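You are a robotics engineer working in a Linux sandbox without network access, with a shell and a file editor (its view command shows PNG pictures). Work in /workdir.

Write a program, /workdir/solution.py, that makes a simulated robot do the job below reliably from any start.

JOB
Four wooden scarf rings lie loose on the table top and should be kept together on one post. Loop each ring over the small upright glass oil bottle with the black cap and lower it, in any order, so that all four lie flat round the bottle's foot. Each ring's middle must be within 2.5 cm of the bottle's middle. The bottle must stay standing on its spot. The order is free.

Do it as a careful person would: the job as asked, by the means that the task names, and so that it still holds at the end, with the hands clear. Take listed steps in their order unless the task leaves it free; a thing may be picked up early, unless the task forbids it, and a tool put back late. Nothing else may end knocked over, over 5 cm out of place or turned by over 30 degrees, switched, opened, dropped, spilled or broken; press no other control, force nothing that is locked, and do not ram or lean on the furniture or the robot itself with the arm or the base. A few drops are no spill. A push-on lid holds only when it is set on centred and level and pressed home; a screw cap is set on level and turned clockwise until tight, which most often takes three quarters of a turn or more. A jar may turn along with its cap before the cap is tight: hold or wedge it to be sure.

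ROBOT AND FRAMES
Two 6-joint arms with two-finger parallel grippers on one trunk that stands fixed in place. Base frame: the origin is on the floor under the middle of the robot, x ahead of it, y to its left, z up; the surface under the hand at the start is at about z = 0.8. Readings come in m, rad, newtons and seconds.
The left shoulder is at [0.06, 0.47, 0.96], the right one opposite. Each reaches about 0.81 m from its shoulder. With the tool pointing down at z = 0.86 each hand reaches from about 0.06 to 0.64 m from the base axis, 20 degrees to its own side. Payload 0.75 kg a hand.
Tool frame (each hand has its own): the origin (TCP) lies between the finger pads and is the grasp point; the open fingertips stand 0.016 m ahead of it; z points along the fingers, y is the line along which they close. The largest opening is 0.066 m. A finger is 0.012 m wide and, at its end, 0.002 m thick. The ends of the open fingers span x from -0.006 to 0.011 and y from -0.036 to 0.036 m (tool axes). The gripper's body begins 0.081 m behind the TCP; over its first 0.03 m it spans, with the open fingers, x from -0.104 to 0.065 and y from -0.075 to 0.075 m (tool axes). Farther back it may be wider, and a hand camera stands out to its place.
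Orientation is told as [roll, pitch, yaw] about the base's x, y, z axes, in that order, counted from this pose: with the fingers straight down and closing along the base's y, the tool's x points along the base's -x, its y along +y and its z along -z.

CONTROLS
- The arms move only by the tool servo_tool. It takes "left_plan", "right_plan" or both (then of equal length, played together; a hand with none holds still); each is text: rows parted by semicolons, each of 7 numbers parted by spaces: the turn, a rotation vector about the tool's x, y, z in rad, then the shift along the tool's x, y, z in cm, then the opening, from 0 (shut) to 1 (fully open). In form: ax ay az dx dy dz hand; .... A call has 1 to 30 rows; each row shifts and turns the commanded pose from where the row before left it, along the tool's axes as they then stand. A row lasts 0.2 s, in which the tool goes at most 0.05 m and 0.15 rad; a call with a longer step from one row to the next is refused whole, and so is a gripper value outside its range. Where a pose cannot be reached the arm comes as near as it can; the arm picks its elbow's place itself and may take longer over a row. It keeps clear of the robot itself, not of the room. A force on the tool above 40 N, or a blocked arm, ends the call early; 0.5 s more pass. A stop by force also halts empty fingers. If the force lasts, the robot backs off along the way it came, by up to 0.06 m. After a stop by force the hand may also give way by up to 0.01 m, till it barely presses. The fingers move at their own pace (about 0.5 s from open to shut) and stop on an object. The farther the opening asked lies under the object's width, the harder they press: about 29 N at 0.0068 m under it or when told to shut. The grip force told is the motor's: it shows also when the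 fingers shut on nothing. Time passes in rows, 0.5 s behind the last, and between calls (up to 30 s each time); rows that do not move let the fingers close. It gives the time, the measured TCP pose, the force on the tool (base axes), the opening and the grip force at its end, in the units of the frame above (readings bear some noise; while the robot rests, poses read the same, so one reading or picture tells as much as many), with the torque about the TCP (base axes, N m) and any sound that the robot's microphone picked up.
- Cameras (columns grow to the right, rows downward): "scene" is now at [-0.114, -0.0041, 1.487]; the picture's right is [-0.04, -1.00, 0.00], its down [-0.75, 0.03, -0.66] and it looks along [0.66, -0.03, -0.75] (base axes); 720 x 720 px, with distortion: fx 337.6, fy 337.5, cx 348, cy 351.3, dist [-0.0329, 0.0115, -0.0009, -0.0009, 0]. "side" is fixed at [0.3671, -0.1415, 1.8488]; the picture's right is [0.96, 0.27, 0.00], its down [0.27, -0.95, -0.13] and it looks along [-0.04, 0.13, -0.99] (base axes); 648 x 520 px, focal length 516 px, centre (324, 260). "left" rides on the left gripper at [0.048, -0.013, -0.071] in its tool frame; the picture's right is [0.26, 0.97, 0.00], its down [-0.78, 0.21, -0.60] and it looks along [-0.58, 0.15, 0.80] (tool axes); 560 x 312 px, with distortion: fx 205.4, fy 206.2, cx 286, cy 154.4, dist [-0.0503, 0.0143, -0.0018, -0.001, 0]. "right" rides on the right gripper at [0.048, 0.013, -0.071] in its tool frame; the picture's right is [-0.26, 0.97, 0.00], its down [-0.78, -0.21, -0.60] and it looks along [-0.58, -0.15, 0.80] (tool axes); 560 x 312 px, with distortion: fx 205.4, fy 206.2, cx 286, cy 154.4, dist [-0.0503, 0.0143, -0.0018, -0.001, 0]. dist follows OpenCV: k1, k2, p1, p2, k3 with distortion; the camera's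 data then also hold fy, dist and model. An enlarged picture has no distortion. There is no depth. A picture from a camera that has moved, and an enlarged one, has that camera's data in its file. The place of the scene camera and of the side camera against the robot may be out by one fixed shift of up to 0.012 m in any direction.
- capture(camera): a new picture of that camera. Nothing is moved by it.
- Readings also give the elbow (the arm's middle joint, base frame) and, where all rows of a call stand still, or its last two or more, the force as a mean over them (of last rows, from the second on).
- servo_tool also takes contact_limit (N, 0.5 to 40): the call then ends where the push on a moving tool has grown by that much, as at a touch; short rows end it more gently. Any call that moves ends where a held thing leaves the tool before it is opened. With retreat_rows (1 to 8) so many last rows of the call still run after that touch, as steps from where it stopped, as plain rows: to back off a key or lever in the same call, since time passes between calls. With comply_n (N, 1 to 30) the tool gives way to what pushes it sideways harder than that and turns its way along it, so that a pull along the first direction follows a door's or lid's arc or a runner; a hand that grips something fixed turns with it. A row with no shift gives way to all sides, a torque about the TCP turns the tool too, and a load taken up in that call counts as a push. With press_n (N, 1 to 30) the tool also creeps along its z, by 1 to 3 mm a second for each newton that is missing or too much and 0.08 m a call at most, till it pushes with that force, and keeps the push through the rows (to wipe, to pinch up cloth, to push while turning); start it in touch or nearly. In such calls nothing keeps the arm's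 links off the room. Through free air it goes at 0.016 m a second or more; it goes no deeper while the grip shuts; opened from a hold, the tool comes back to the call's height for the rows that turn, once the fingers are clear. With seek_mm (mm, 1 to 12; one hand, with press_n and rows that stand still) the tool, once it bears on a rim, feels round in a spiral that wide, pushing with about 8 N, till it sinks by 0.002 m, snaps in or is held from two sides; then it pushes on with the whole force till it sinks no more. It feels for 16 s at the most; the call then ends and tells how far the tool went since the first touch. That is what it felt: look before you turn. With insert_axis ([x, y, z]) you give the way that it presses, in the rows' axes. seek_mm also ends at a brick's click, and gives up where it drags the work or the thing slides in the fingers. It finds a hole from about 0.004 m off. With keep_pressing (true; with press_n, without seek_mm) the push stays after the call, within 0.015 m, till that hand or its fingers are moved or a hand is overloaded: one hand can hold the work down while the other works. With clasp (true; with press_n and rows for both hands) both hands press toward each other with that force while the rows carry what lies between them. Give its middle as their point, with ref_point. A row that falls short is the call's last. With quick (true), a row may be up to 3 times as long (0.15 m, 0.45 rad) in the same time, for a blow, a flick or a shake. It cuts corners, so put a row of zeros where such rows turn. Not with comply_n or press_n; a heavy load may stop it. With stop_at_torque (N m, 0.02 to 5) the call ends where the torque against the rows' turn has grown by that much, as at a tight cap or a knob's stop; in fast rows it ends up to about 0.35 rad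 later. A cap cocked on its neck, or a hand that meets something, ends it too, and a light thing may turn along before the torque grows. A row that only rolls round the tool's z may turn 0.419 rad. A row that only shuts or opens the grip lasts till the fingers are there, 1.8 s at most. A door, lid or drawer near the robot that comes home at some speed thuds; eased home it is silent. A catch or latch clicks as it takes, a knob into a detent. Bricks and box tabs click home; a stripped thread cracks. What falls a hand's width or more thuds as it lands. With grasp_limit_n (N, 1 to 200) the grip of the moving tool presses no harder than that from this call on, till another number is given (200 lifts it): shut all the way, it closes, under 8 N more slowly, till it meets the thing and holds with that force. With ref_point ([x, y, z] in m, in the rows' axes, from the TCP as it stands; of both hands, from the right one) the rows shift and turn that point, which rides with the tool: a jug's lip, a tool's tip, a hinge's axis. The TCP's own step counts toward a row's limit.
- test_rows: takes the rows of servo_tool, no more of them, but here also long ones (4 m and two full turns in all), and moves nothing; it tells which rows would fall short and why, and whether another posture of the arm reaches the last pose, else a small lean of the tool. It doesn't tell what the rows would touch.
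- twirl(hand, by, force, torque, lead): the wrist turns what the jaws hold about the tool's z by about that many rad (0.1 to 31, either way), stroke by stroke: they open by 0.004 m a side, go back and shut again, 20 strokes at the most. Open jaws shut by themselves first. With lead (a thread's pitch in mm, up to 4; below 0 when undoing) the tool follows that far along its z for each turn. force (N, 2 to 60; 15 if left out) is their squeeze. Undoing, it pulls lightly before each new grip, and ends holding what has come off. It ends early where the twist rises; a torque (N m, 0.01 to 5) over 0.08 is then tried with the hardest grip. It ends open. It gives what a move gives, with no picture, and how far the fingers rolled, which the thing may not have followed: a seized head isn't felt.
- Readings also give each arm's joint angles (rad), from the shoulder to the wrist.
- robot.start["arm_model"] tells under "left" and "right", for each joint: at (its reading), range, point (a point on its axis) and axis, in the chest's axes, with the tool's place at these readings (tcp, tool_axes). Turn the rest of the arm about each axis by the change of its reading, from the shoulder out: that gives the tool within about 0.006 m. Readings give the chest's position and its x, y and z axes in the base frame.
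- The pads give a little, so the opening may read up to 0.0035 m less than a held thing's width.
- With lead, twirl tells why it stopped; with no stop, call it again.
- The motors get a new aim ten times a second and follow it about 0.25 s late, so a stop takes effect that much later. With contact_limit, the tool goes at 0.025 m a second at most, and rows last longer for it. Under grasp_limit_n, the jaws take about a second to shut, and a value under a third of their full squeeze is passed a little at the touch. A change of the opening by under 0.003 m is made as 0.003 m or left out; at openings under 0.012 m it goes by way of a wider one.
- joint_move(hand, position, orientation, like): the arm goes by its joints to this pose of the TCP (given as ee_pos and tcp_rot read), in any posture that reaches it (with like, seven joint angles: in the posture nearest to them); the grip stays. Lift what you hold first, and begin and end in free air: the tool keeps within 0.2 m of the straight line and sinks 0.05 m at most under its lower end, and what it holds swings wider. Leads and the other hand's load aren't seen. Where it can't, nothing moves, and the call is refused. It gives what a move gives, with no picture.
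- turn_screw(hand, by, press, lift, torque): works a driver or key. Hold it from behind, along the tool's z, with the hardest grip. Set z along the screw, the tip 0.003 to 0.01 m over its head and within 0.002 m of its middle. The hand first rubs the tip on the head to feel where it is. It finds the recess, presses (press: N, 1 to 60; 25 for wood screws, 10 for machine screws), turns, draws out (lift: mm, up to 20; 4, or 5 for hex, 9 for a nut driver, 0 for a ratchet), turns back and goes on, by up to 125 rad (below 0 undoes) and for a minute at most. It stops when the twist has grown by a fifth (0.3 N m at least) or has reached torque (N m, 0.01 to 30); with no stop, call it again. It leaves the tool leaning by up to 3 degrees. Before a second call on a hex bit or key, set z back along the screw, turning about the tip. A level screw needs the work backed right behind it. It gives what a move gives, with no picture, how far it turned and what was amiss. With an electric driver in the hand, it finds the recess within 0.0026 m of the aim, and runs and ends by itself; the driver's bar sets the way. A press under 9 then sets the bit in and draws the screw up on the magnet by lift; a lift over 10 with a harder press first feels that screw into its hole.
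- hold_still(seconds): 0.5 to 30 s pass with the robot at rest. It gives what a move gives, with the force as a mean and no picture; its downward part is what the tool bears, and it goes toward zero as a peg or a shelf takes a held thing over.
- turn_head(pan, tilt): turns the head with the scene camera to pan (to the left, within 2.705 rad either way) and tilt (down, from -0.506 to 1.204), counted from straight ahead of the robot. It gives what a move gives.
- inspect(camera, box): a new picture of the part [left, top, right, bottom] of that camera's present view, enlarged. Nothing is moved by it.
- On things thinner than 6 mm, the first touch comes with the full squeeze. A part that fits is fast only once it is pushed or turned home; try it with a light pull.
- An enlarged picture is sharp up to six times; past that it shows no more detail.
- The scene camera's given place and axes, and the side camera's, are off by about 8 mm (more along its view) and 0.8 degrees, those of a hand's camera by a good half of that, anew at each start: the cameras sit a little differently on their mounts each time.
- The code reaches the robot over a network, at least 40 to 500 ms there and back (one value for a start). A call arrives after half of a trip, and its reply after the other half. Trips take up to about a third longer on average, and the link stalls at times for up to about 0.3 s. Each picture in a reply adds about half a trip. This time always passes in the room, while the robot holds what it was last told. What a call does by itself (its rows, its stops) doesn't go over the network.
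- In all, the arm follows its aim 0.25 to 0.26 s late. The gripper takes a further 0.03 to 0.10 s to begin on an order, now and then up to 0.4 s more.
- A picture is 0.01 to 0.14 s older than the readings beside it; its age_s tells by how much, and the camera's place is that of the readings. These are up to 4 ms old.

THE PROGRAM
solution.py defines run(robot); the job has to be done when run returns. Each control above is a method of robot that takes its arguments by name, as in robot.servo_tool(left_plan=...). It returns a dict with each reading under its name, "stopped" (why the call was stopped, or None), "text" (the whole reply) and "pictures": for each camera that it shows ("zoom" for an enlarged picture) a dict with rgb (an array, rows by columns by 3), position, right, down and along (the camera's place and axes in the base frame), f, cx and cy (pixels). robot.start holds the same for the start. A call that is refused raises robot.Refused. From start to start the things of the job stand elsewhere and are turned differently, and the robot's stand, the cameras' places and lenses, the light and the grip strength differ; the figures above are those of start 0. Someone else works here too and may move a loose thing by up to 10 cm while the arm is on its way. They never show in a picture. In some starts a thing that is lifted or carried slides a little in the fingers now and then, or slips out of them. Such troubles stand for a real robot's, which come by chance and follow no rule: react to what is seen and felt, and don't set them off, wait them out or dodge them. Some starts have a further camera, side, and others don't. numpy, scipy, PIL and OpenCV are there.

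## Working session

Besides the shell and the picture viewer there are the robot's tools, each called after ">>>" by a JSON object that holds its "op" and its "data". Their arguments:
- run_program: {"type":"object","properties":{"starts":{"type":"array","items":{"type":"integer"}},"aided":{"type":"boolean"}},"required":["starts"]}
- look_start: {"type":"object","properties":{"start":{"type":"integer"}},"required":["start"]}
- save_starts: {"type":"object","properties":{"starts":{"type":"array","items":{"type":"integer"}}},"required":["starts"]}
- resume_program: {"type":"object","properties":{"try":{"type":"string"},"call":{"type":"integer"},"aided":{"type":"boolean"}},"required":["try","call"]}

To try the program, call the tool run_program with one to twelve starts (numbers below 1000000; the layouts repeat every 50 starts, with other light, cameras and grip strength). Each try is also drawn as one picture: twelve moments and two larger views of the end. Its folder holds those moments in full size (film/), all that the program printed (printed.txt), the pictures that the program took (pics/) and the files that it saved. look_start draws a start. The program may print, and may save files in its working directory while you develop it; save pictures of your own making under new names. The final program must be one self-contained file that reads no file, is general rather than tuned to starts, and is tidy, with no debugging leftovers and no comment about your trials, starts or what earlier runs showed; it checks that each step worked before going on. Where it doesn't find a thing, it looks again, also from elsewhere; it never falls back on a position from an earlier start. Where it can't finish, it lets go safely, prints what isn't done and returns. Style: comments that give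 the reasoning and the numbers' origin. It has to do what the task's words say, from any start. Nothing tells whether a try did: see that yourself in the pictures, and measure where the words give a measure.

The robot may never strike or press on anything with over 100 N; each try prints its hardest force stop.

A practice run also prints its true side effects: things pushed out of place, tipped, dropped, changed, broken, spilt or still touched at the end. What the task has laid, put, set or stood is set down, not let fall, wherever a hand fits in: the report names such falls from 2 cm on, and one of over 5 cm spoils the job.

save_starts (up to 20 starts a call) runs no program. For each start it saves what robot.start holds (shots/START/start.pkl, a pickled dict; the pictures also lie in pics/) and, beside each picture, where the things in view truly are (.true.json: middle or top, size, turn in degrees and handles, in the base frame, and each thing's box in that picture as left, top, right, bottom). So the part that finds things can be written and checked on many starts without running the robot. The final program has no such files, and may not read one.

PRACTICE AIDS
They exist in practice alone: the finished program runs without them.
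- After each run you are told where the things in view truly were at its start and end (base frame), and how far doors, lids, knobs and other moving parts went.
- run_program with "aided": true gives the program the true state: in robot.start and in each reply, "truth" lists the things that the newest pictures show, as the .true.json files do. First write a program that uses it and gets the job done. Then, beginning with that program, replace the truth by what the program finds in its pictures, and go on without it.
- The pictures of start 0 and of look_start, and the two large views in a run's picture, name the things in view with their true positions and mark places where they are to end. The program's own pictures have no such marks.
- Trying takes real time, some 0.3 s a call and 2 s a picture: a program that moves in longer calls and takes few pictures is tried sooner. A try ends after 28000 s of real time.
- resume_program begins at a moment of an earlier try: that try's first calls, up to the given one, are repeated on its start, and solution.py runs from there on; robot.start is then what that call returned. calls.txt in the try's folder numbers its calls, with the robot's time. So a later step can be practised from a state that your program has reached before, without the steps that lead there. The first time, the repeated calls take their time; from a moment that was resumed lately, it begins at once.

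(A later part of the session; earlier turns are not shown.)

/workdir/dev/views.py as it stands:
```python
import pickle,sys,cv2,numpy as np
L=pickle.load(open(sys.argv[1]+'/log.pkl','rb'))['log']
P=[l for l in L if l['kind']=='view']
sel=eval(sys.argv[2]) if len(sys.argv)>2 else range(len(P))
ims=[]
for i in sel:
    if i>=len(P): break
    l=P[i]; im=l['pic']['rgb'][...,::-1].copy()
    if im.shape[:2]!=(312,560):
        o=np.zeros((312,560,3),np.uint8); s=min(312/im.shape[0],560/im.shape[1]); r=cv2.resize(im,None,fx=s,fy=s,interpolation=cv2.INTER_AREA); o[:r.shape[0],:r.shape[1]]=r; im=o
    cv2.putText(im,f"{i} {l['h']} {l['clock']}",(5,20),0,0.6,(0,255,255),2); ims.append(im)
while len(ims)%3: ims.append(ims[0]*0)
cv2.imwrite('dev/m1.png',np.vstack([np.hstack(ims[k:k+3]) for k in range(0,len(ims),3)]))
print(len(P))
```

```bash
cd /workdir; for s in 5 6 11; do echo "=== $s"; grep -v '^   ' runs/011_start$s/full.txt | head -70; done
```

```text
=== 5
  scene bottle [ 0.2022 -0.0521  0.8   ] 0.17 0.68
  scene bottle [0.5597 0.0013 0.8002] 0.67 1.0
  scene ring [0.3508 0.0944 0.8036] 0.85 1.0
  scene ring [ 0.3591 -0.0221  0.8036] 0.79 1.0
  scene ring [0.5132 0.112  0.8036] 0.8 1.0
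== ring [0.351 0.094 0.804] left True
  ring [0.3204 0.1086 0.806 ] 0.98 1.0 [15.5 51.5 95.9]
  ring [0.3269 0.1141 0.8061] 0.99 0.85 [-8.1 11.4 57.5]
  ring [0.3287 0.1141 0.8067] 0.99 0.65 [-1.3 -0.5 26.2]
  ring [0.3286 0.114  0.8067] 0.99 0.62 [-0.4  0.8  9.5]
  held 0.0063 [  0.8 -23.7   5.7] [-0.3 -1.6 -0.1] [ 0.2 -0.2 -0.2] 1.0 0.5
  held 0.0063 [  0.4 -25.3   5.6] [-0.1 -0.   0.3] [ 0.1 -0.2 -0.3] 1.0 0.5
  found [0.5222 0.0216 0.8184] 0.58 1.0
  held 0.0063 [  0.3 -25.4   5.9] [-0.1 -0.1  0.2] [ 0.1 -0.1  0.1] 1.0 0.5
  bottle [0.5163 0.0201 0.82  ] 0.36 0.68 ring off [ -1.3  -0.6 112.4]
  held 0.0063 [  0.2 -25.4   6.1] [-0.  -0.   0.2] [-0.1 -0.1 -0.1] 1.0 0.5
  bottle [0.5163 0.0201 0.82  ] 0.32 0.76 ring off [ 1.  -0.4 98.6]
  held 0.0063 [  0.2 -25.4   6.3] [ 0.  -0.   0.1] [-0.1 -0.  -0.3] 1.0 0.5
  bottle [0.5163 0.0201 0.82  ] 0.49 0.36 ring off [ 0.8  0.1 67.6]
  held 0.0063 [  0.2 -25.4   6.3] [ 0.1  0.  -0. ] [-0.1  0.1  0.4] 0.99 0.5
  bottle [0.5143 0.023  0.8183] 0.64 0.28 ring off [ 0.1 -4.  43.5]
  held 0.0063 [  0.3 -25.4   6.3] [ 0.1  0.  -0.2] [-0.1 -0.1 -0.2] 0.95 0.5
  bottle [0.5143 0.023  0.8183] 0.47 0.41 ring off [-1.2  0.3 41.1]
  held 0.0063 [  0.3 -25.4   6.1] [-0.1 -0.1 -0.1] [ 0.3 -0.8  0. ] 0.95 0.5
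  bottle [0.5143 0.0238 0.817 ] 0.52 0.41 ring off [ 1.2 -1.4 25.4]
  release at [ 1.5 -0.7 18.5] [-17.1  17.   13.4]
  after 0.4 top [-4.7 -0.9  7.5] 12.8 0.47 1.0
  scene bottle [0.5615 0.0013 0.8003] 0.59 0.76
  scene ring [ 0.3591 -0.0219  0.8036] 0.73 1.0
  scene ring zoomed [0.5132 0.1119 0.8036] 0.7 [np.float64(0.7)]
  scene ring [0.514  0.1126 0.804 ] 0.7 1.0
== ring [ 0.359 -0.022  0.804] right True
  ring [ 0.3327 -0.0019  0.8048] 0.98 1.0 [ -0.  -28.9 101.3]
  ring [ 0.3363 -0.0048  0.8054] 0.98 0.85 [-5.7 -9.4 58.1]
  ring [ 0.3374 -0.0045  0.8054] 0.99 0.69 [-0.6 -0.5 26.4]
  ring [ 0.3374 -0.0049  0.8046] 0.99 0.65 [-0.  -0.4  9.8]
  held 0.0061 [-0.1 22.7  6.6] [-0.8  2.4 -0.3] [ 0.4  0.6 -2. ] 1.0 0.48
  held 0.0061 [-0.9 25.1  6.3] [ 0.   0.1 -0.1] [-1.3 -0.4 -0.7] 0.98 0.48
  found [0.5255 0.0197 0.7936] 0.61 1.0
  held 0.0061 [-0.9 25.2  6.2] [ 0.1  0.  -0.3] [-0.8 -0.  -0.3] 0.99 0.48
  bottle [0.5103 0.0141 0.7952] 0.4 0.68 ring off [ -0.9  -1.3 117.2]
  held 0.0061 [-0.8 25.2  5.9] [ 0.   0.  -0.3] [-0.6 -0.   0.1] 0.98 0.48
  bottle [0.5103 0.0141 0.7952] 0.16 0.57 ring off [-0.3  0.  93. ]
  held 0.0059 [-0.8 25.3  5.5] [ 0.1  0.9 -4.8] [ 4.7 -7.8 -1.2] 0.98 0.46
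  bottle [0.5103 0.0141 0.7952] 0.23 0.3 ring off [ 0.8  1.2 81. ]
  held 0.0059 [-0.7 26.2  0.7] [-0.6 -1.4 -0.9] [ 2.1 -4.3 -0.4] 0.55 0.44
  bottle [0.5103 0.0141 0.7952] 0.0 0.19 ring off [ 3.7 -0.5 56.3]
  held 0.0057 [-0.7 26.2  0.7] [-1.  -1.5 -0.1] [-0.2 -3.2 -1. ] 0.46 0.44
  bottle [0.5103 0.0141 0.7952] 0.19 0.15 ring off [ 3.   2.7 54.7]
  release at [ 4.7  8.6 54.8] [-12.1  -8.   43.4]
  after 0.0 top [ -7.1 -13.4  12.8] 3.4 0.5 0.88
  scene bottle [ 0.5459 -0.011   0.8003] 0.05 0.81
  scene bottle [ 0.2175 -0.1413  0.8   ] 0.2 0.3
  scene bottle [ 0.2029 -0.1392  0.8   ] 0.19 0.57
  scene bottle [ 0.206  -0.0685  0.8   ] 0.24 0.41
  scene bottle [ 0.2119 -0.0893  0.8   ] 0.3 0.3
  scene ring [ 0.3991 -0.2424  0.8036] 0.82 1.0
  scene ring [0.5131 0.1119 0.8036] 0.75 1.0
  scene ring zoomed [ 0.546  -0.013   0.8035] 0.67 [np.float64(0.68)]
  scene ring [ 0.5465 -0.0124  0.8039] 0.68 1.0
TRUE wooden scarf ring [0.483, 0.128, 0.803] 0
TRUE wooden scarf ring [0.552, -0.239, 0.803] 0
TRUE wooden scarf ring [0.374, -0.216, 0.803] 180
TRUE wooden scarf ring [0.514, 0.007, 0.803] 0
TRUE oil dropper bottle [0.458, -0.233, 0.816] 90
=== 6
  scene bottle [0.4678 0.0365 0.7996] 0.84 1.0
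  scene ring [ 0.3137 -0.2164  0.8032] 0.86 1.0
  scene ring [0.3951 0.131  0.8033] 0.89 1.0
  scene ring [0.4385 0.2388 0.8033] 0.84 1.0
  scene ring [ 0.4377 -0.2818  0.8032] 0.8 1.0
== ring [ 0.314 -0.216  0.803] right True
  ring [ 0.3231 -0.2436  0.8026] 0.95 0.9 [-19.  -35.8 106. ]
  ring [ 0.3213 -0.236   0.8023] 0.98 0.92 [ 6.9 -7.3 60.9]
  ring [ 0.3223 -0.2357  0.8036] 0.99 0.62 [-1.3  2.2 23.8]
  ring [ 0.3217 -0.2354  0.8032] 0.99 0.67 [ 1.9 -2.1  9.5]
  held 0.0063 [-1.6 25.2  5.4] [ 0.9 -0.1  0.9] [-0.2  2.4 -1.6] 0.99 0.48
  held 0.006 [-0.8 25.   6.3] [-0.  -0.   0.1] [ 0.   0.3 -0.7] 0.99 0.48
  found [0.4774 0.0194 0.7945] 0.67 0.86
  held 0.006 [-0.8 25.   6.4] [ 0.   0.1 -0.1] [-0.3  0.3 -0.2] 1.0 0.48
  bottle [0.4778 0.0194 0.7967] 0.67 0.64 ring off [  0.8   1.9 113.9]
  held 0.006 [-0.8 25.1  6.3] [ 0.   0.1 -0.1] [-0.4  0.2  0.1] 0.99 0.48
  bottle [0.4778 0.0197 0.797 ] 0.72 0.68 ring off [  0.8   2.3 100.1]
  held 0.006 [-0.8 25.1  6.2] [ 0.1  0.1 -0.3] [-0.5  0.1  0.5] 0.96 0.48
  bottle [0.4773 0.0203 0.7972] 0.89 0.31 ring off [-1.3 -1.9 66.5]
  held 0.006 [-0.7 25.2  5.9] [ 0.1 -0.2 -0.1] [ 0.6 -0.2 -0.3] 0.94 0.48
  bottle [0.4772 0.0203 0.7974] 0.69 0.3 ring off [-0.4 -0.2 40.7]
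  held 0.006 [-0.6 25.   5.8] [ 0.1 -0.  -0.2] [ 0.3  0.3 -0.3] 0.86 0.48
  bottle [0.4749 0.0205 0.8   ] 0.83 0.42 ring off [ 2.5  1.4 14.1]
  release at [ 0.6 -1.3  8.4] [-15.6 -20.4   3.3]
  after 0.7 top [ 2.  -1.4  3.7] 1.5 0.67 1.0
  scene bottle [0.4681 0.0367 0.7993] 0.88 0.89
  scene ring [0.395  0.131  0.8033] 0.89 1.0
  scene ring [0.4386 0.2387 0.8033] 0.83 1.0
  scene ring [ 0.4376 -0.2819  0.8032] 0.81 1.0
== ring [ 0.438 -0.282  0.803] right True
  ring [ 0.4459 -0.3033  0.8029] 0.98 1.0 [ -8.8 -33.1 108.4]
  ring [ 0.4448 -0.301   0.8022] 0.99 0.94 [  5.3 -10.3  60.9]
  ring [ 0.4448 -0.3004  0.8031] 0.96 0.69 [ 0.5  0.2 23.4]
  ring [ 0.4448 -0.3006  0.8025] 0.98 0.62 [ 0.2  0.5 10.7]
  held 0.0057 [-0.6 21.7  4.4] [-1.   3.6 -0.6] [-0.1 -0.2 -3. ] 0.99 0.46
  held 0.0057 [-1.6 25.3  3.9] [-0.1 -0.   0.1] [-0.6 -0.2 -0.9] 0.99 0.46
  found [0.4782 0.0189 0.8016] 0.58 0.74
  held 0.0057 [-1.7 25.3  3.9] [ 0.   0.  -0.1] [-0.1  0.3 -0.2] 0.98 0.46
  bottle [0.4811 0.017  0.7948] 0.67 0.69 ring off [ -0.2  -4.6 122. ]
  held 0.0057 [-1.6 25.3  3.9] [-0.   0.1 -0.1] [-0.4  0.2  0.1] 0.99 0.46
  bottle [0.48   0.0175 0.7955] 0.63 0.65 ring off [  0.2   1.7 100.9]
  held 0.0055 [-1.7 25.4  3.8] [ 0.5 -0.4  0.9] [-0.2  2.9  0.3] 0.99 0.46
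  bottle [0.4791 0.0194 0.7958] 0.7 0.34 ring off [ 0.7 -2.8 67.9]
  held 0.0055 [-1.1 25.   4.7] [0.1 0.1 0.1] [-0.8  0.2 -1.2] 0.92 0.46
  bottle [0.4786 0.0199 0.7961] 0.75 0.3 ring off [ 0.4 -1.5 41. ]
  held 0.0055 [-1.1 25.1  4.9] [ 0.1  0.1 -0.5] [-0.2  0.7 -0.3] 0.82 0.46
  bottle [0.4785 0.0203 0.7964] 0.82 0.3 ring off [ 0.6  0.8 24.3]
  release at [ 0.7  0.4 16.2] [-16.3 -17.9  10.3]
  after 0.51 top [ 1.8 -4.4 11. ] 8.1 0.57 1.0
  scene bottle [0.4717 0.041  0.799 ] 0.81 0.84
  scene ring [0.395  0.131  0.8033] 0.89 1.0
  scene ring [0.4386 0.2388 0.8033] 0.84 1.0
== ring [0.439 0.239 0.803] left True
  ring [0.4481 0.2209 0.8063] 0.99 1.0 [  2.2  26.3 104.2]
  ring [0.4455 0.2213 0.8055] 1.0 0.81 [-0.2 13.5 61.8]
  ring [0.4455 0.2208 0.8054] 1.0 0.62 [ 1.2  1.  25.2]
  ring [0.4456 0.2206 0.8052] 1.0 0.6 [ 1.4  0.6 10. ]
  held 0.0065 [  0.9 -25.    5.7] [-0.3 -0.3 -0.3] [-0.4 -0.5  0.1] 1.0 0.44
  held 0.0065 [  0.6 -25.3   5.4] [-0.   0.   0.2] [ 0.1  0.1 -0. ] 1.0 0.44
  found [0.4741 0.0214 0.8046] 0.73 0.74
  held 0.006 [  0.6 -25.3   5.6] [-0.1  0.5  1.4] [ 2.9  2.  -1.4] 1.0 0.44
  bottle [0.4772 0.0214 0.8044] 0.83 0.54 ring off [ -2.8   0.9 114.7]
  held 0.006 [  0.4 -24.9   7. ] [-0.  -0.1  0.1] [0.2 0.1 0. ] 0.99 0.44
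  bottle [0.4767 0.0214 0.8046] 0.86 0.57 ring off [ 0.7 -0.6 96.1]
  held 0.006 [  0.4 -24.9   7.1] [ 0.2 -0.1 -0.2] [ 0.7 -0.  -0.1] 0.9 0.46
  bottle [0.4767 0.0211 0.8048] 0.88 0.3 ring off [ 0.8 -0.4 67.4]
  held 0.006 [  0.6 -25.    7. ] [-0.  -0.  -0.2] [0.3 0.  0.4] 0.87 0.44
  bottle [0.4765 0.0209 0.8048] 0.85 0.19 ring off [ 1.  -0.1 40.2]
  held 0.006 [  0.6 -25.    6.8] [ 0.5  0.  -0.9] [-0.7  1.5 -0.2] 0.79 0.44
  bottle [0.4764 0.0207 0.8049] 1.0 0.16 ring off [ 0.5  0.4 28.2]
=== 11
  scene bottle [0.1895 0.1628 0.8   ] 0.23 0.95
  scene bottle [0.1941 0.143  0.8   ] 0.26 0.77
  scene bottle [0.1892 0.1407 0.8   ] 0.22 0.81
  scene bottle [0.2014 0.368  0.8   ] 0.17 0.95
  scene ring [ 0.3418 -0.1938  0.8034] 0.84 1.0
  scene ring [0.3455 0.0595 0.8035] 0.89 1.0
  scene ring [0.4924 0.2227 0.8035] 0.8 1.0
  scene ring zoomed [ 0.58   -0.0695  0.8034] 0.51 [np.float64(0.85)]
  scene ring [ 0.5801 -0.0686  0.8037] 0.85 1.0
TRUE wooden scarf ring [0.485, 0.219, 0.803] 0
TRUE wooden scarf ring [0.575, -0.067, 0.803] 0
TRUE wooden scarf ring [0.341, -0.191, 0.803] 0
TRUE wooden scarf ring [0.342, 0.058, 0.803] 0
```

```bash
cd /workdir; python3 dev/views.py runs/011_start5 "[5,6,7,8,9,10,11,12,13]"; cp dev/m1.png dev/m2.png; python3 dev/views.py runs/011_start5 "[18,19,20,21,22,23,24,25,26]"; ls runs/011_start5 runs/011_start11 runs/011_start11/pics
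```

```text
25
25
runs/011_start11:
calls.txt
film
film.png
full.txt
log.pkl
pics
printed.txt
solution.py

runs/011_start11/pics:
000_left.json
000_left.png
000_right.json
000_right.png
000_scene.json
000_scene.png
000_side.json
000_side.png
005_scene.json
005_scene.png
006_zoom.json
006_zoom.png
007_zoom.json
007_zoom.png
008_zoom.json
008_zoom.png
009_zoom.json
009_zoom.png
010_zoom.json
010_zoom.png
011_scene.json
011_scene.png

runs/011_start5:
calls.txt
film
film.png
full.txt
log.pkl
pics
printed.txt
solution.py
```

View /workdir/dev/m2.png

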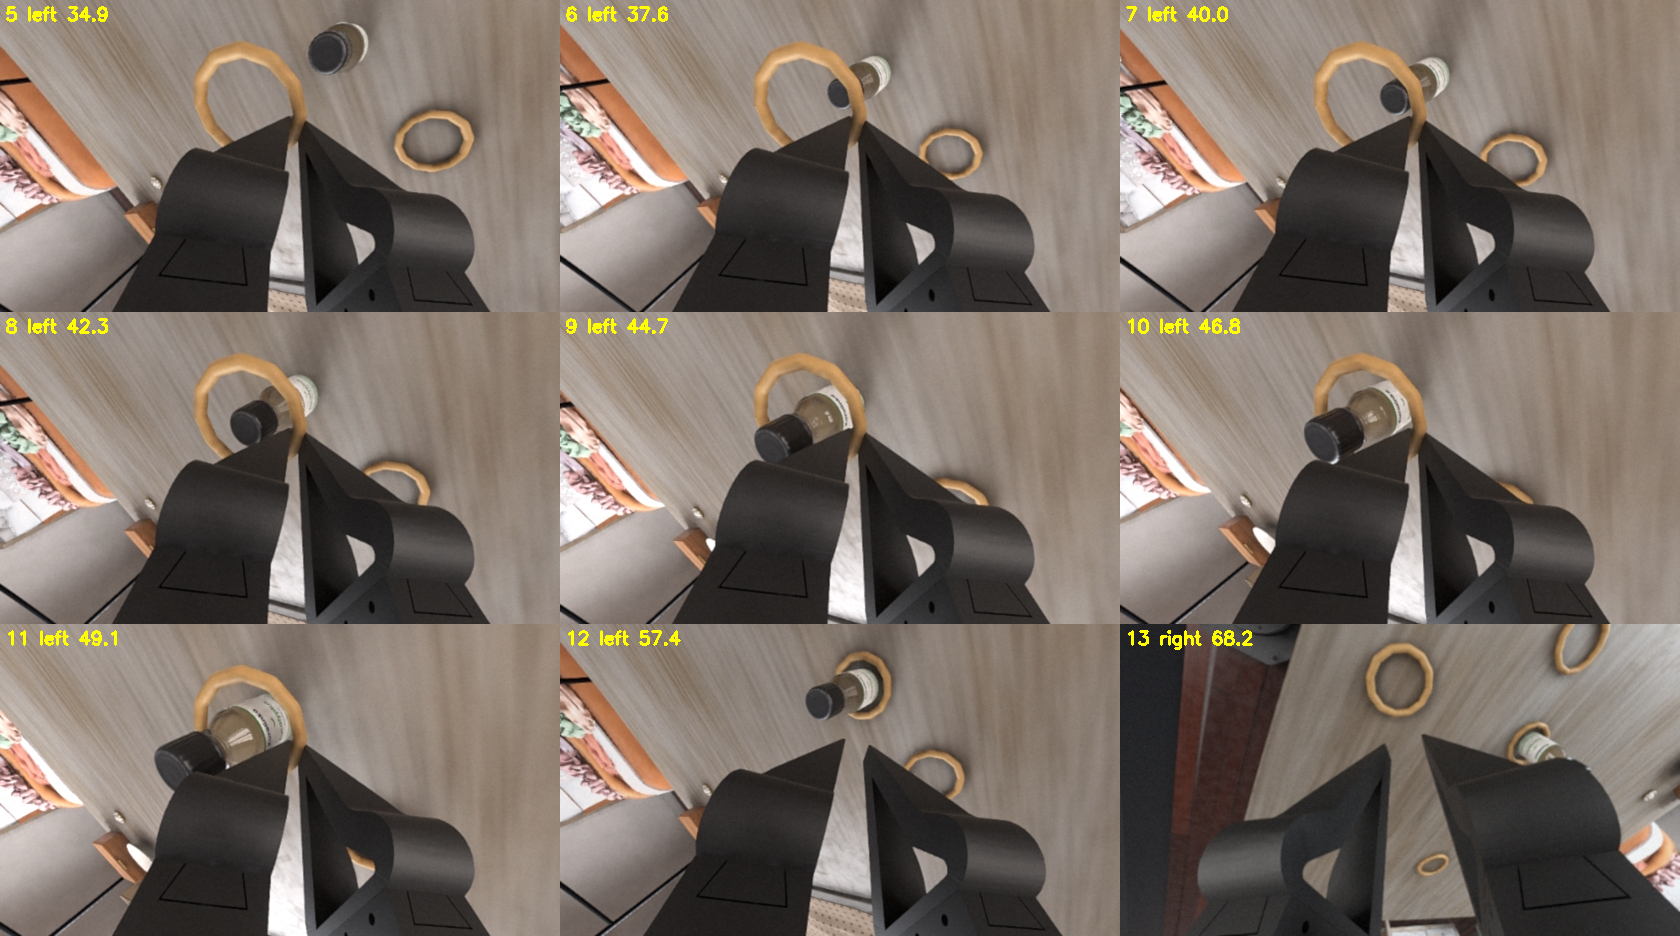

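View /workdir/dev/m1.png

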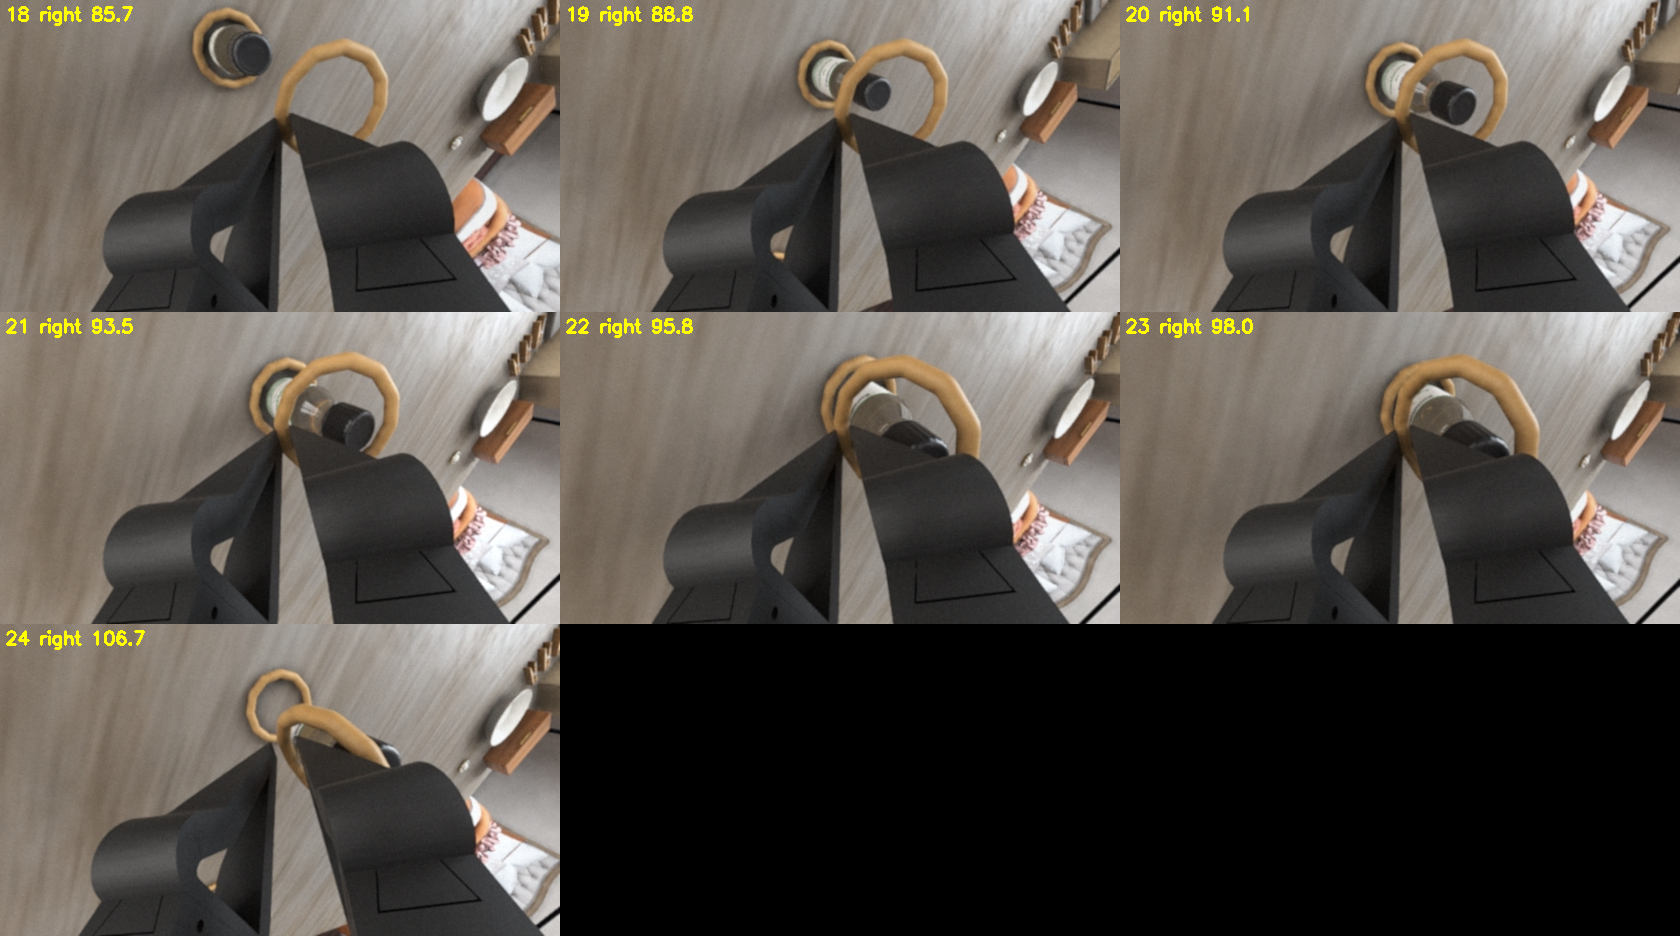

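```bash
cd /workdir; for s in 6; do echo "=== $s"; tail -42 runs/011_start$s/full.txt | cut -c1-230; done; python3 dev/views.py runs/011_start6 "[28,29,30,31,32,33,34,35,36]"
```

```text
=== 6
  ring [0.4012 0.1116 0.8058] 1.0 0.6 [ 1.4 -1.5 25.2]
    138.9 left to [0.3762 0.1266 0.8145] err [-2.1  0.5  0.3] [-0.1  0.3  0.3] q [ 0.86  0.41  1.85 -0.13  0.62  1.96] F [-7.9, 10.8, 4.1] w 0.018 
  ring [0.4011 0.1115 0.8054] 1.0 0.58 [-0.7 -1.8 10.2]
    140.9 left to [0.3788 0.125  0.8025] err [ 1.6 -1.6  2.6] [ 0.   0.2 -0.1] q [ 0.85  0.45  1.82 -0.14  0.6   1.95] F [-14.6, 12.9, 9.2] w 0.0187 
    144.8 left to [0.383  0.1214 0.918 ] err [-3.3  3.  -6.5] [0.5 0.3 0.1] q [ 0.85  0.26  1.71 -0.1   0.9   1.9 ] F [-0.7, -1.0, -9.6] w 0.006 
  held 0.006 [ -1.  -20.3   4.2] [ 1.6 -4.9 -0. ] [ 0.2  0.2 -2.3] 0.99 0.44
    147.3 left to [0.4855 0.0483 0.918 ] err [ 3.4 -0.9 -0.1] [ 0.5  0.2 -0. ] q [0.76 0.6  1.17 0.03 0.93 1.47] F [-16.5, 15.1, -2.7] w 0.006 
  held 0.006 [  0.6 -25.1   4.2] [-0.1 -0.1  0.2] [ 0.3 -0.1 -0.3] 1.0 0.44
  found [0.4774 0.0216 0.7929] 0.68 1.0
    149.6 left to [0.4447 0.0467 0.9027] err [-2.6 -0.5  0.9] [-0.3 -0.2 -0.2] q [ 0.85  0.44  1.54 -0.08  0.59  1.59] F [13.7, -13.7, -2.8] w 0.006 
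  held 0.006 [  0.5 -25.2   4.4] [ 0.  -0.   0.1] [-0.2 -0.2 -0. ] 1.0 0.44
  bottle [0.4612 0.0282 0.7937] 0.41 0.51 ring off [ -2.7  -0.6 116.2]
    151.5 left to [0.4446 0.0467 0.8867] err [ 0.9  1.4 -0.3] [ 0.2 -0.1  0.1] q [ 0.84  0.47  1.55 -0.09  0.56  1.6 ] F [0.8, -1.2, 5.8] w 0.006 
  held 0.006 [  0.5 -25.2   4.5] [-0.  -0.1  0.2] [ 0.3 -0.1 -0.2] 1.0 0.44
  bottle [0.4612 0.0282 0.7937] 0.27 0.57 ring off [ 1.1  1.3 98.7]
    153.3 left to [0.4445 0.0468 0.8567] err [ 1.1 -1.8  3.9] [-0.4 -0.3 -0.1] q [ 0.84  0.51  1.58 -0.1   0.48  1.6 ] F [3.4, -2.3, 8.0] w 0.006 
  held 0.006 [  0.5 -25.4   4.7] [ 0.1 -0.9 -5.8] [-8.4 -7.3  0.2] 0.76 0.42
  bottle [0.4612 0.0282 0.7937] 0.28 0.23 ring off [ 1.1 -1.8 73.1]
    155.2 left to [0.4445 0.0468 0.8352] err [ 0.  -2.7  6. ] [-0.9 -0.4 -0. ] q [ 0.84  0.55  1.6  -0.1   0.42  1.61] F [1.7, -0.4, 10.5] w 0.0057 
  held 0.0057 [  0.5 -25.4   4.7] [ 1.9 -0.2 -0.9] [-1.2 -2.  -0.7] 0.44 0.44
  bottle [0.4613 0.0282 0.8001] 0.68 0.18 ring off [ 0.2 -2.4 47.3]
    156.7 left to [0.4445 0.0468 0.8316] err [ 2.5 -2.   8.6] [-0.6 -0.9 -0. ] q [ 0.84  0.55  1.6  -0.1   0.41  1.6 ] F [-8.1, 8.5, 14.5] w 0.0057 
  held 0.0057 [  0.5 -25.4   4.7] [ 2.3  0.4 -2.8] [-4.8 -3.2  3. ] 0.44 0.46
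  bottle [0.4613 0.0282 0.8001] 0.57 0.12 ring off [ 2.4 -1.9 46.6]
    158.8 left to [0.4445 0.0468 0.8236] err [ 4.3 -3.1 16.3] [-1.2 -1.2  0.5] q [ 0.84  0.55  1.6  -0.1   0.4   1.61] F [-7.3, 7.7, 23.7] w 0.0057 
  release at [ 4.4 -2.8 46.5] [-12.4  15.6  39.8]
    162.1 left to [0.4339 0.0592 0.8386] err [-0.9  2.4 -4.5] [0.3 0.1 0. ] q [ 0.84  0.52  1.66 -0.09  0.44  1.6 ] F [11.5, -13.4, -6.4] w 0.0118 
    164.1 left to [0.433  0.0616 0.918 ] err [ 0.1 -1.4 -1.1] [ 0.2  0.4 -0.3] q [ 0.84  0.39  1.55 -0.06  0.68  1.56] F [-1.6, -0.8, -9.3] w 0.0118 
  after 0.12 top [-8.6  2.6 21.3] 14.3 0.37 1.0
    168.0 left to [0.3799 0.4702 1.03  ] err [-0.3  1.5 -3. ] [-1.1 -0.2  0.4] q [-0.11 -0.39  2.08  0.16  1.06  1.37] F [2.5, -2.5, -8.9] w 0.0118 
  scene bottle [0.4681 0.0437 0.7987] 0.19 0.82
  scene bottle [0.1659 0.3936 0.8   ] 0.08 0.64
  scene bottle [ 0.7216 -0.4099  0.8001] 0.12 0.86
  scene bottle [0.1691 0.3299 0.8   ] 0.14 0.55
  scene bottle [0.1689 0.3412 0.8   ] 0.11 0.55
  scene ring [0.362  0.0575 0.8032] 0.84 1.0
  scene ring zoomed [0.4541 0.0526 0.8035] 0.2 [np.float64(0.25)]
  scene ring zoomed [0.4067 0.0297 0.8035] 0.15 [np.float64(0.17)]
TRUE wooden scarf ring [0.458, 0.036, 0.813] 22
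TRUE wooden scarf ring [0.469, 0.026, 0.81] 14
TRUE wooden scarf ring [0.478, 0.019, 0.803] 0
TRUE wooden scarf ring [0.371, 0.042, 0.803] 0
48
```

View /workdir/dev/m1.png

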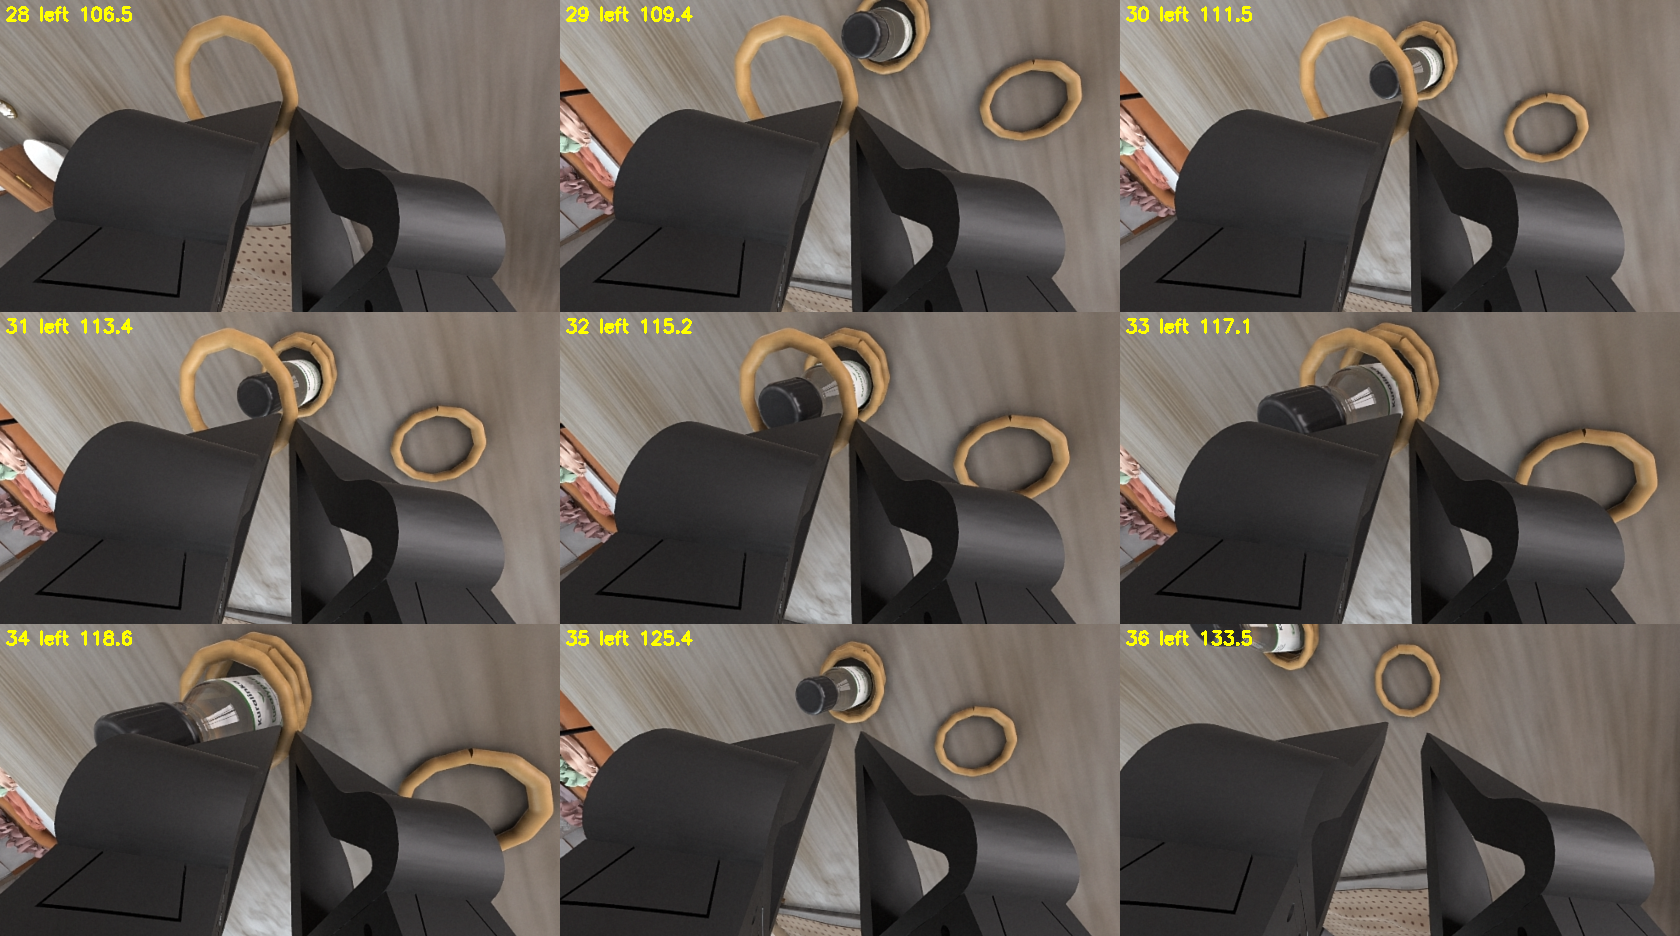

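```bash
cd /workdir; for s in 7 8 9 4 10; do echo "=== $s"; grep -E '^(==|  found|  bottle|  release|Setback)' runs/011_start$s/full.txt | sed 's/ring off//' | awk '/found/{print; n=0; next} /bottle/{n++; if(n<=2)print; next} {print}' | cut -c1-110; done; grep -h -i 'force\|stop' runs/011_start4/full.txt | cut -c1-260 | head; python3 - <<'E'
import pickle
L=pickle.load(open('runs/011_start6/log.pkl','rb'))['log']
for l in L:
    if l['kind']=='call' and l['name']=='capture' and l['kw']['camera']=='right':
        t=[x for x in l['r'].get('truth',[]) if 'bottle' in x['name']]
        if t: print(t[0]); break
E
```

```text
=== 7
== ring [0.317 0.235 0.804] left True
  found [0.4745 0.0238 0.7955] 0.6 1.0
  bottle [0.477  0.0214 0.7969] 0.79 0.65  [ -0.5  -1.  116.5]
  bottle [0.4766 0.0216 0.7976] 0.88 0.64  [ 0.2 -1.  95.6]
  release at [-0.6  0.9  6.2] [-17.9  19.    2.1]
== ring [ 0.381 -0.14   0.804] right True
  found [0.4758 0.0156 0.8004] 0.58 0.85
  bottle [0.4777 0.0168 0.8013] 0.82 0.74  [ -2.7  -2.4 113.7]
  bottle [0.4776 0.0167 0.8014] 0.83 0.66  [  2.6   1.8 100.2]
  release at [-0.6  1.3 13.7] [-17.4 -17.7   8.4]
== ring [0.477 0.139 0.804] left True
  found [0.4762 0.0216 0.8008] 0.54 0.86
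  found [0.4761 0.0215 0.7981] 0.93 0.46
  bottle [0.4788 0.0207 0.7974] 0.77 0.78  [ -4.1   0.7 111.7]
  bottle [0.4784 0.0208 0.7976] 0.86 0.74  [ 0.9  0.9 96.7]
  release at [-0.5  0.2 19.5] [-17.4  19.1  15.3]
== ring [ 0.472 -0.08   0.803] right True
  found [0.4792 0.0169 0.7914] 0.7 1.0
  bottle [0.4599 0.0112 0.7926] 0.3 0.58  [ -0.   -0.8 113.2]
  bottle [0.4599 0.0112 0.7926] 0.2 0.5  [-0.6  1.8 97.3]
  release at [ 3.8  7.  50.6] [-12.8 -11.9  45.3]
=== 8
== ring [ 0.315 -0.225  0.803] right True
  found [ 0.4756 -0.0309  0.7971] 0.53 0.91
  found [ 0.4754 -0.0272  0.7993] 0.89 0.47
  bottle [ 0.4768 -0.0304  0.7995] 0.7 0.64  [ -0.1   1.7 117.2]
  bottle [ 0.4758 -0.0296  0.8004] 0.82 0.64  [ 0.5 -1.7 98.3]
  release at [-1.3  0.   8.6] [-17.9 -18.1   1.7]
== ring [ 0.474 -0.299  0.803] right True
  found [ 0.4778 -0.0271  0.8087] 0.57 0.72
  bottle [ 0.4773 -0.0298  0.8006] 0.73 0.68  [ -0.6   0.2 119. ]
  bottle [ 0.4767 -0.0296  0.8004] 0.85 0.58  [  0.1   1.3 100.2]
  release at [-0.1  1.  15.5] [-17.1 -17.3   9.8]
== ring [0.419 0.2   0.804] left True
  found [ 0.4767 -0.0314  0.7974] 0.76 0.96
  bottle [ 0.4603 -0.0207  0.7968] 0.49 0.59  [ -1.4   0.5 111.6]
  bottle [ 0.4603 -0.0207  0.7968] 0.37 0.62  [-0.8 -0.9 93.4]
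  release at [ 2.7 -4.  44.9] [-11.9  13.2  31.8]
=== 9
== ring [0.326 0.113 0.804] left True
  found [0.4731 0.021  0.7976] 0.73 0.85
  bottle [0.4759 0.02   0.7971] 0.71 0.66  [  1.3   1.5 115.2]
  bottle [0.4757 0.0199 0.7975] 0.83 0.64  [ 0.9 -0.7 96.3]
  release at [-0.2  0.1  8.5] [-16.4  18.9   2. ]
== ring [ 0.37  -0.109  0.803] right True
  found [0.4698 0.0227 0.8062] 0.72 0.78
  bottle [0.4721 0.0231 0.8073] 0.82 0.62  [  0.5   1.4 113.4]
  bottle [0.472  0.0233 0.8074] 0.84 0.73  [-0.  -1.9 97.2]
  release at [ 0.3 -0.4 14.3] [-16.1 -18.9   7.8]
== ring [0.515 0.238 0.803] left True
  found [0.476  0.0196 0.7963] 0.76 0.97
  bottle [0.4558 0.0236 0.7972] 0.36 0.66  [ -1.2  -0.2 112.6]
  bottle [0.4558 0.0236 0.7972] 0.22 0.51  [-2.5  0.9 95.6]
  release at [ 1.3 -3.5 42.8] [-15.5  14.1  33.2]
=== 4
== ring [0.306 0.254 0.804] left True
  found [ 0.4739 -0.025   0.798 ] 0.61 0.95
  bottle [ 0.4776 -0.0257  0.7993] 0.73 0.59  [ -0.7  -1.8 113.1]
  bottle [ 0.4778 -0.0257  0.7997] 0.94 0.51  [ 0.6  0.6 96.4]
  release at [0.2 1.1 5.5] [-15.4  21.8   1.2]
== ring [ 0.317 -0.254  0.803] right True
  found [ 0.474  -0.0292  0.8051] 0.77 0.69
  bottle [ 0.4753 -0.0299  0.8033] 0.83 0.64  [ -0.5   1.1 116.1]
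  bottle [ 0.4755 -0.03    0.8033] 0.94 0.7  [ 0.3  0.2 97.8]
  release at [-0.7 -0.7 14.3] [-18.7 -18.6   9.1]
== ring [0.319 0.153 0.804] left True
  found [ 0.4729 -0.0261  0.8015] 0.65 0.85
  bottle [ 0.4758 -0.0251  0.8016] 0.85 0.55  [  0.   -1.6 114.9]
  bottle [ 0.4765 -0.0249  0.8014] 0.93 0.51  [-0.5 -0.3 98. ]
  release at [-0.3 -0.3 21.4] [-16.5  20.   16.8]
== ring [ 0.57  -0.227  0.803] right True
  found [ 0.4729 -0.0285  0.809 ] 0.64 0.82
  bottle [ 0.4746 -0.0333  0.804 ] 0.64 0.65  [ -1.3  -0.8 117.8]
  bottle [ 0.4755 -0.0306  0.8028] 0.72 0.76  [-0.9 -1.9 99.4]
  release at [ 0.5  0.6 30. ] [-17.7 -17.2  24.6]
=== 10
== ring [ 0.319 -0.228  0.804] right True
  found [0.4736 0.0211 0.8027] 0.71 0.95
  bottle [0.4754 0.0204 0.804 ] 0.83 0.68  [ -1.5   0.6 112.2]
  bottle [0.4752 0.0202 0.8043] 0.85 0.73  [-1.4  0.7 95.1]
  release at [-0.5 -0.8  3.9] [-17.9 -19.6   1.1]
== ring [0.29  0.123 0.803] left True
  found [0.4728 0.0223 0.8068] 0.52 0.78
  found [0.4764 0.0225 0.7992] 0.91 0.55
  bottle [0.4769 0.0241 0.7998] 0.78 0.59  [ -2.7  -1.1 116.1]
  bottle [0.4773 0.0241 0.7999] 0.9 0.55  [ 0.9  0.7 97.8]
  release at [ 2.1 -1.5 16. ] [-14.7  17.4  10.3]
== ring [ 0.375 -0.059  0.803] right True
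  found [0.4759 0.0185 0.8071] 0.66 0.8
  bottle [0.4784 0.0158 0.8043] 0.76 0.65  [ -1.4  -1.7 118.4]
  bottle [0.4785 0.0172 0.8044] 0.88 0.81  [-1.9 -2.4 90.6]
  release at [-0.9 -1.6 18.1] [-16.9 -21.4  14. ]
== ring [0.544 0.205 0.803] left True
  found [0.4757 0.0226 0.8082] 0.63 0.69
  bottle [0.4761 0.0241 0.8068] 0.66 0.61  [  0.9   0.2 114.7]
  bottle [0.4766 0.0237 0.8061] 0.59 0.43  [-0.8 -0.1 98.8]
  release at [-2.4  1.1 24.2] [-19.6  20.4  21.1]
{'name': 'oil dropper bottle', 'centre': [0.475, 0.02, 0.84], 'size': [0.032, 0.032, 0.08], 'yaw': -90.0, 'tilt': 0, 'foot_top_z': [0.8, 0.88]}
```

View /workdir/runs/011_start11/pics/005_scene.png

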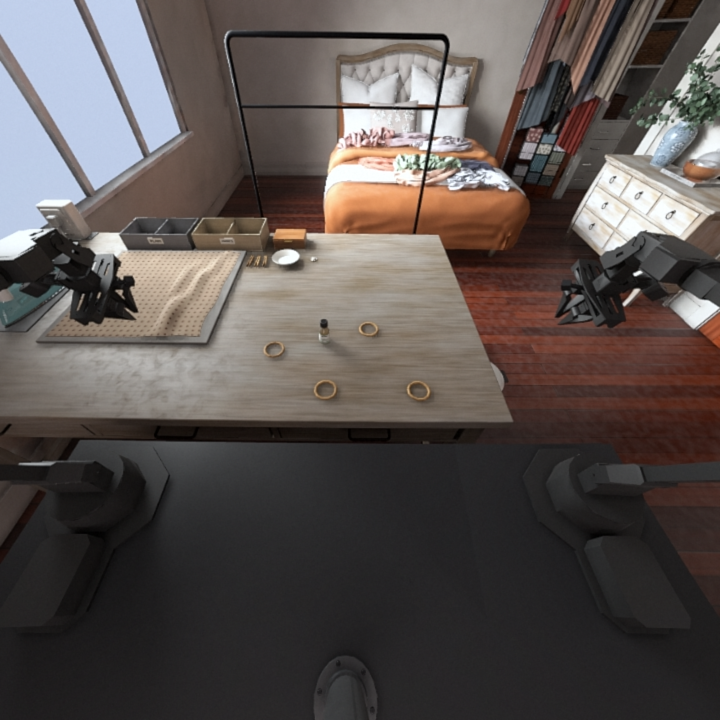

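```bash
cd /workdir; python3 - <<'E'
import pickle
for s in (4,9):
    L=pickle.load(open(f'runs/011_start{s}/log.pkl','rb'))['log']
    for l in L:
        if l['kind']=='call' and l['r'].get('stopped'):
            r=l['r']; print(s,l['name'],r['clock'],r['stopped'][:200]); 
            for h in ('left','right'):
                if h+'_plan' in l['kw']: print(h, r[h+'_ee_pos'], r[h+'_wrist_force'], l['kw'][h+'_plan'][:300])
E
grep -n -B3 -A3 '^  release' runs/011_start4/full.txt | cut -c1-200 | tail -8; ls shots/0 shots/0/pics; head -c 700 shots/0/pics/000_left.true.json
```

```text
4 servo_tool 24.6 stopped in row 2 (left hand): the force on the tool passed its limit at 40 N (the readings are from after the stop); the commanded pose is now the measured one
left [0.2869, 0.2734, 0.8173] [-1.0, -2.5, -4.0] 0.00000 0.00000 0.00000 0.00080 0.03871 0.14492 0.00000; 0.00000 0.00000 0.00000 0.00000 0.00000 0.00000 0.00000; 0.00000 0.00000 0.00000 0.00000 0.00000 0.00000 0.00000; 0.00000 0.00000 0.00000 0.00000 0.00000 0.00000 0.00000; 0.00000 0.00000 0.00000 0.00000 0.00000 0.00000 0.00000
9 servo_tool 117.0 stopped in row 6 (left hand): the force on the tool passed its limit at 46 N (the readings are from after the stop); the commanded pose is now the measured one
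left [0.4396, 0.0447, 0.8481] [-4.1, 7.0, 2.0] -0.01549 -0.00234 -0.00002 -0.25428 0.46432 0.33030 0.00000; -0.00904 0.00152 0.00373 0.02557 0.32384 0.30474 0.00000; -0.00903 0.00157 0.00371 0.02633 0.32095 0.30769 0.00000; -0.00902 0.00162 0.00369 0.02705 0.31804 0.31062 0.00000; 0.00000 0.00000 0.00000 0.00000 0.00000 0.00000 0.00000; 0.00000 
--
153-  held 0.0062 [-0.8 25.4  5.5] [ 0.2  0.3 -0.1] [-1.8 -0.5 -1. ] 0.84 0.48
154-  bottle [ 0.4751 -0.0294  0.803 ] 0.97 0.2 ring off [-0.6  0.4 36. ]
155-    174.6 right to [ 0.4571 -0.0473  0.8265] err [0.4 0.7 1.1] [ 0.2 -0.2 -0.3] q [0.8  0.64 1.42 0.03 0.65 1.63] F [2.1, 2.7, 5.3] w 0.0062 
156:  release at [ 0.5  0.6 30. ] [-17.7 -17.2  24.6]
157-    177.9 right to [ 0.4487 -0.0557  0.8543] err [ 1.1 -0.1  1.9] [ 0.  -0.1  0.1] q [0.8  0.56 1.47 0.03 0.69 1.62] F [11.4, 12.9, -4.8] w 0.0122 
158-    179.8 right to [ 0.4499 -0.0558  0.918 ] err [ 0.5 -0.9 -0.3] [ 0.1  0.  -0.3] q [0.8  0.48 1.38 0.03 0.85 1.63] F [0.1, -0.5, -8.4] w 0.0122 
159-  after 0.82 top [-0.9 -0.6 28. ] 5.7 0.51 1.0
shots/0:
pics
start.pkl

shots/0/pics:
000_left.json
000_left.png
000_left.true.json
000_right.json
000_right.png
000_right.true.json
000_scene.json
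000_scene.png
000_scene.true.json
000_side.json
000_side.png
000_side.true.json
{"time_s": 0.0, "things": [{"name": "wooden scarf ring", "centre": [0.418, 0.232, 0.803], "size": [0.066, 0.066, 0.01], "yaw": -87.0, "tilt": 0, "foot_top_z": [0.799, 0.808], "box": [299, 116, 337, 149]}, {"name": "sorting table", "top": [0.805, 0.375, 0.8], "size": [1.73, 0.67], "yaw": -90.0}, {"name": "wooden scarf ring", "centre": [0.487, -0.313, 0.803], "size": [0.066, 0.066, 0.01], "yaw": 115.0, "tilt": 0, "foot_top_z": [0.799, 0.808]}, {"name": "wooden scarf ring", "centre": [0.27, -0.044, 0.803], "size": [0.066, 0.066, 0.01], "yaw": 6.0, "tilt": 0, "foot_top_z": [0.799, 0.808]}, {"name": "wooden scarf ring", "centre": [0.295, 0.117, 0.803], "size": [0.066, 0.066, 0.01], "yaw": -43.0, 
```

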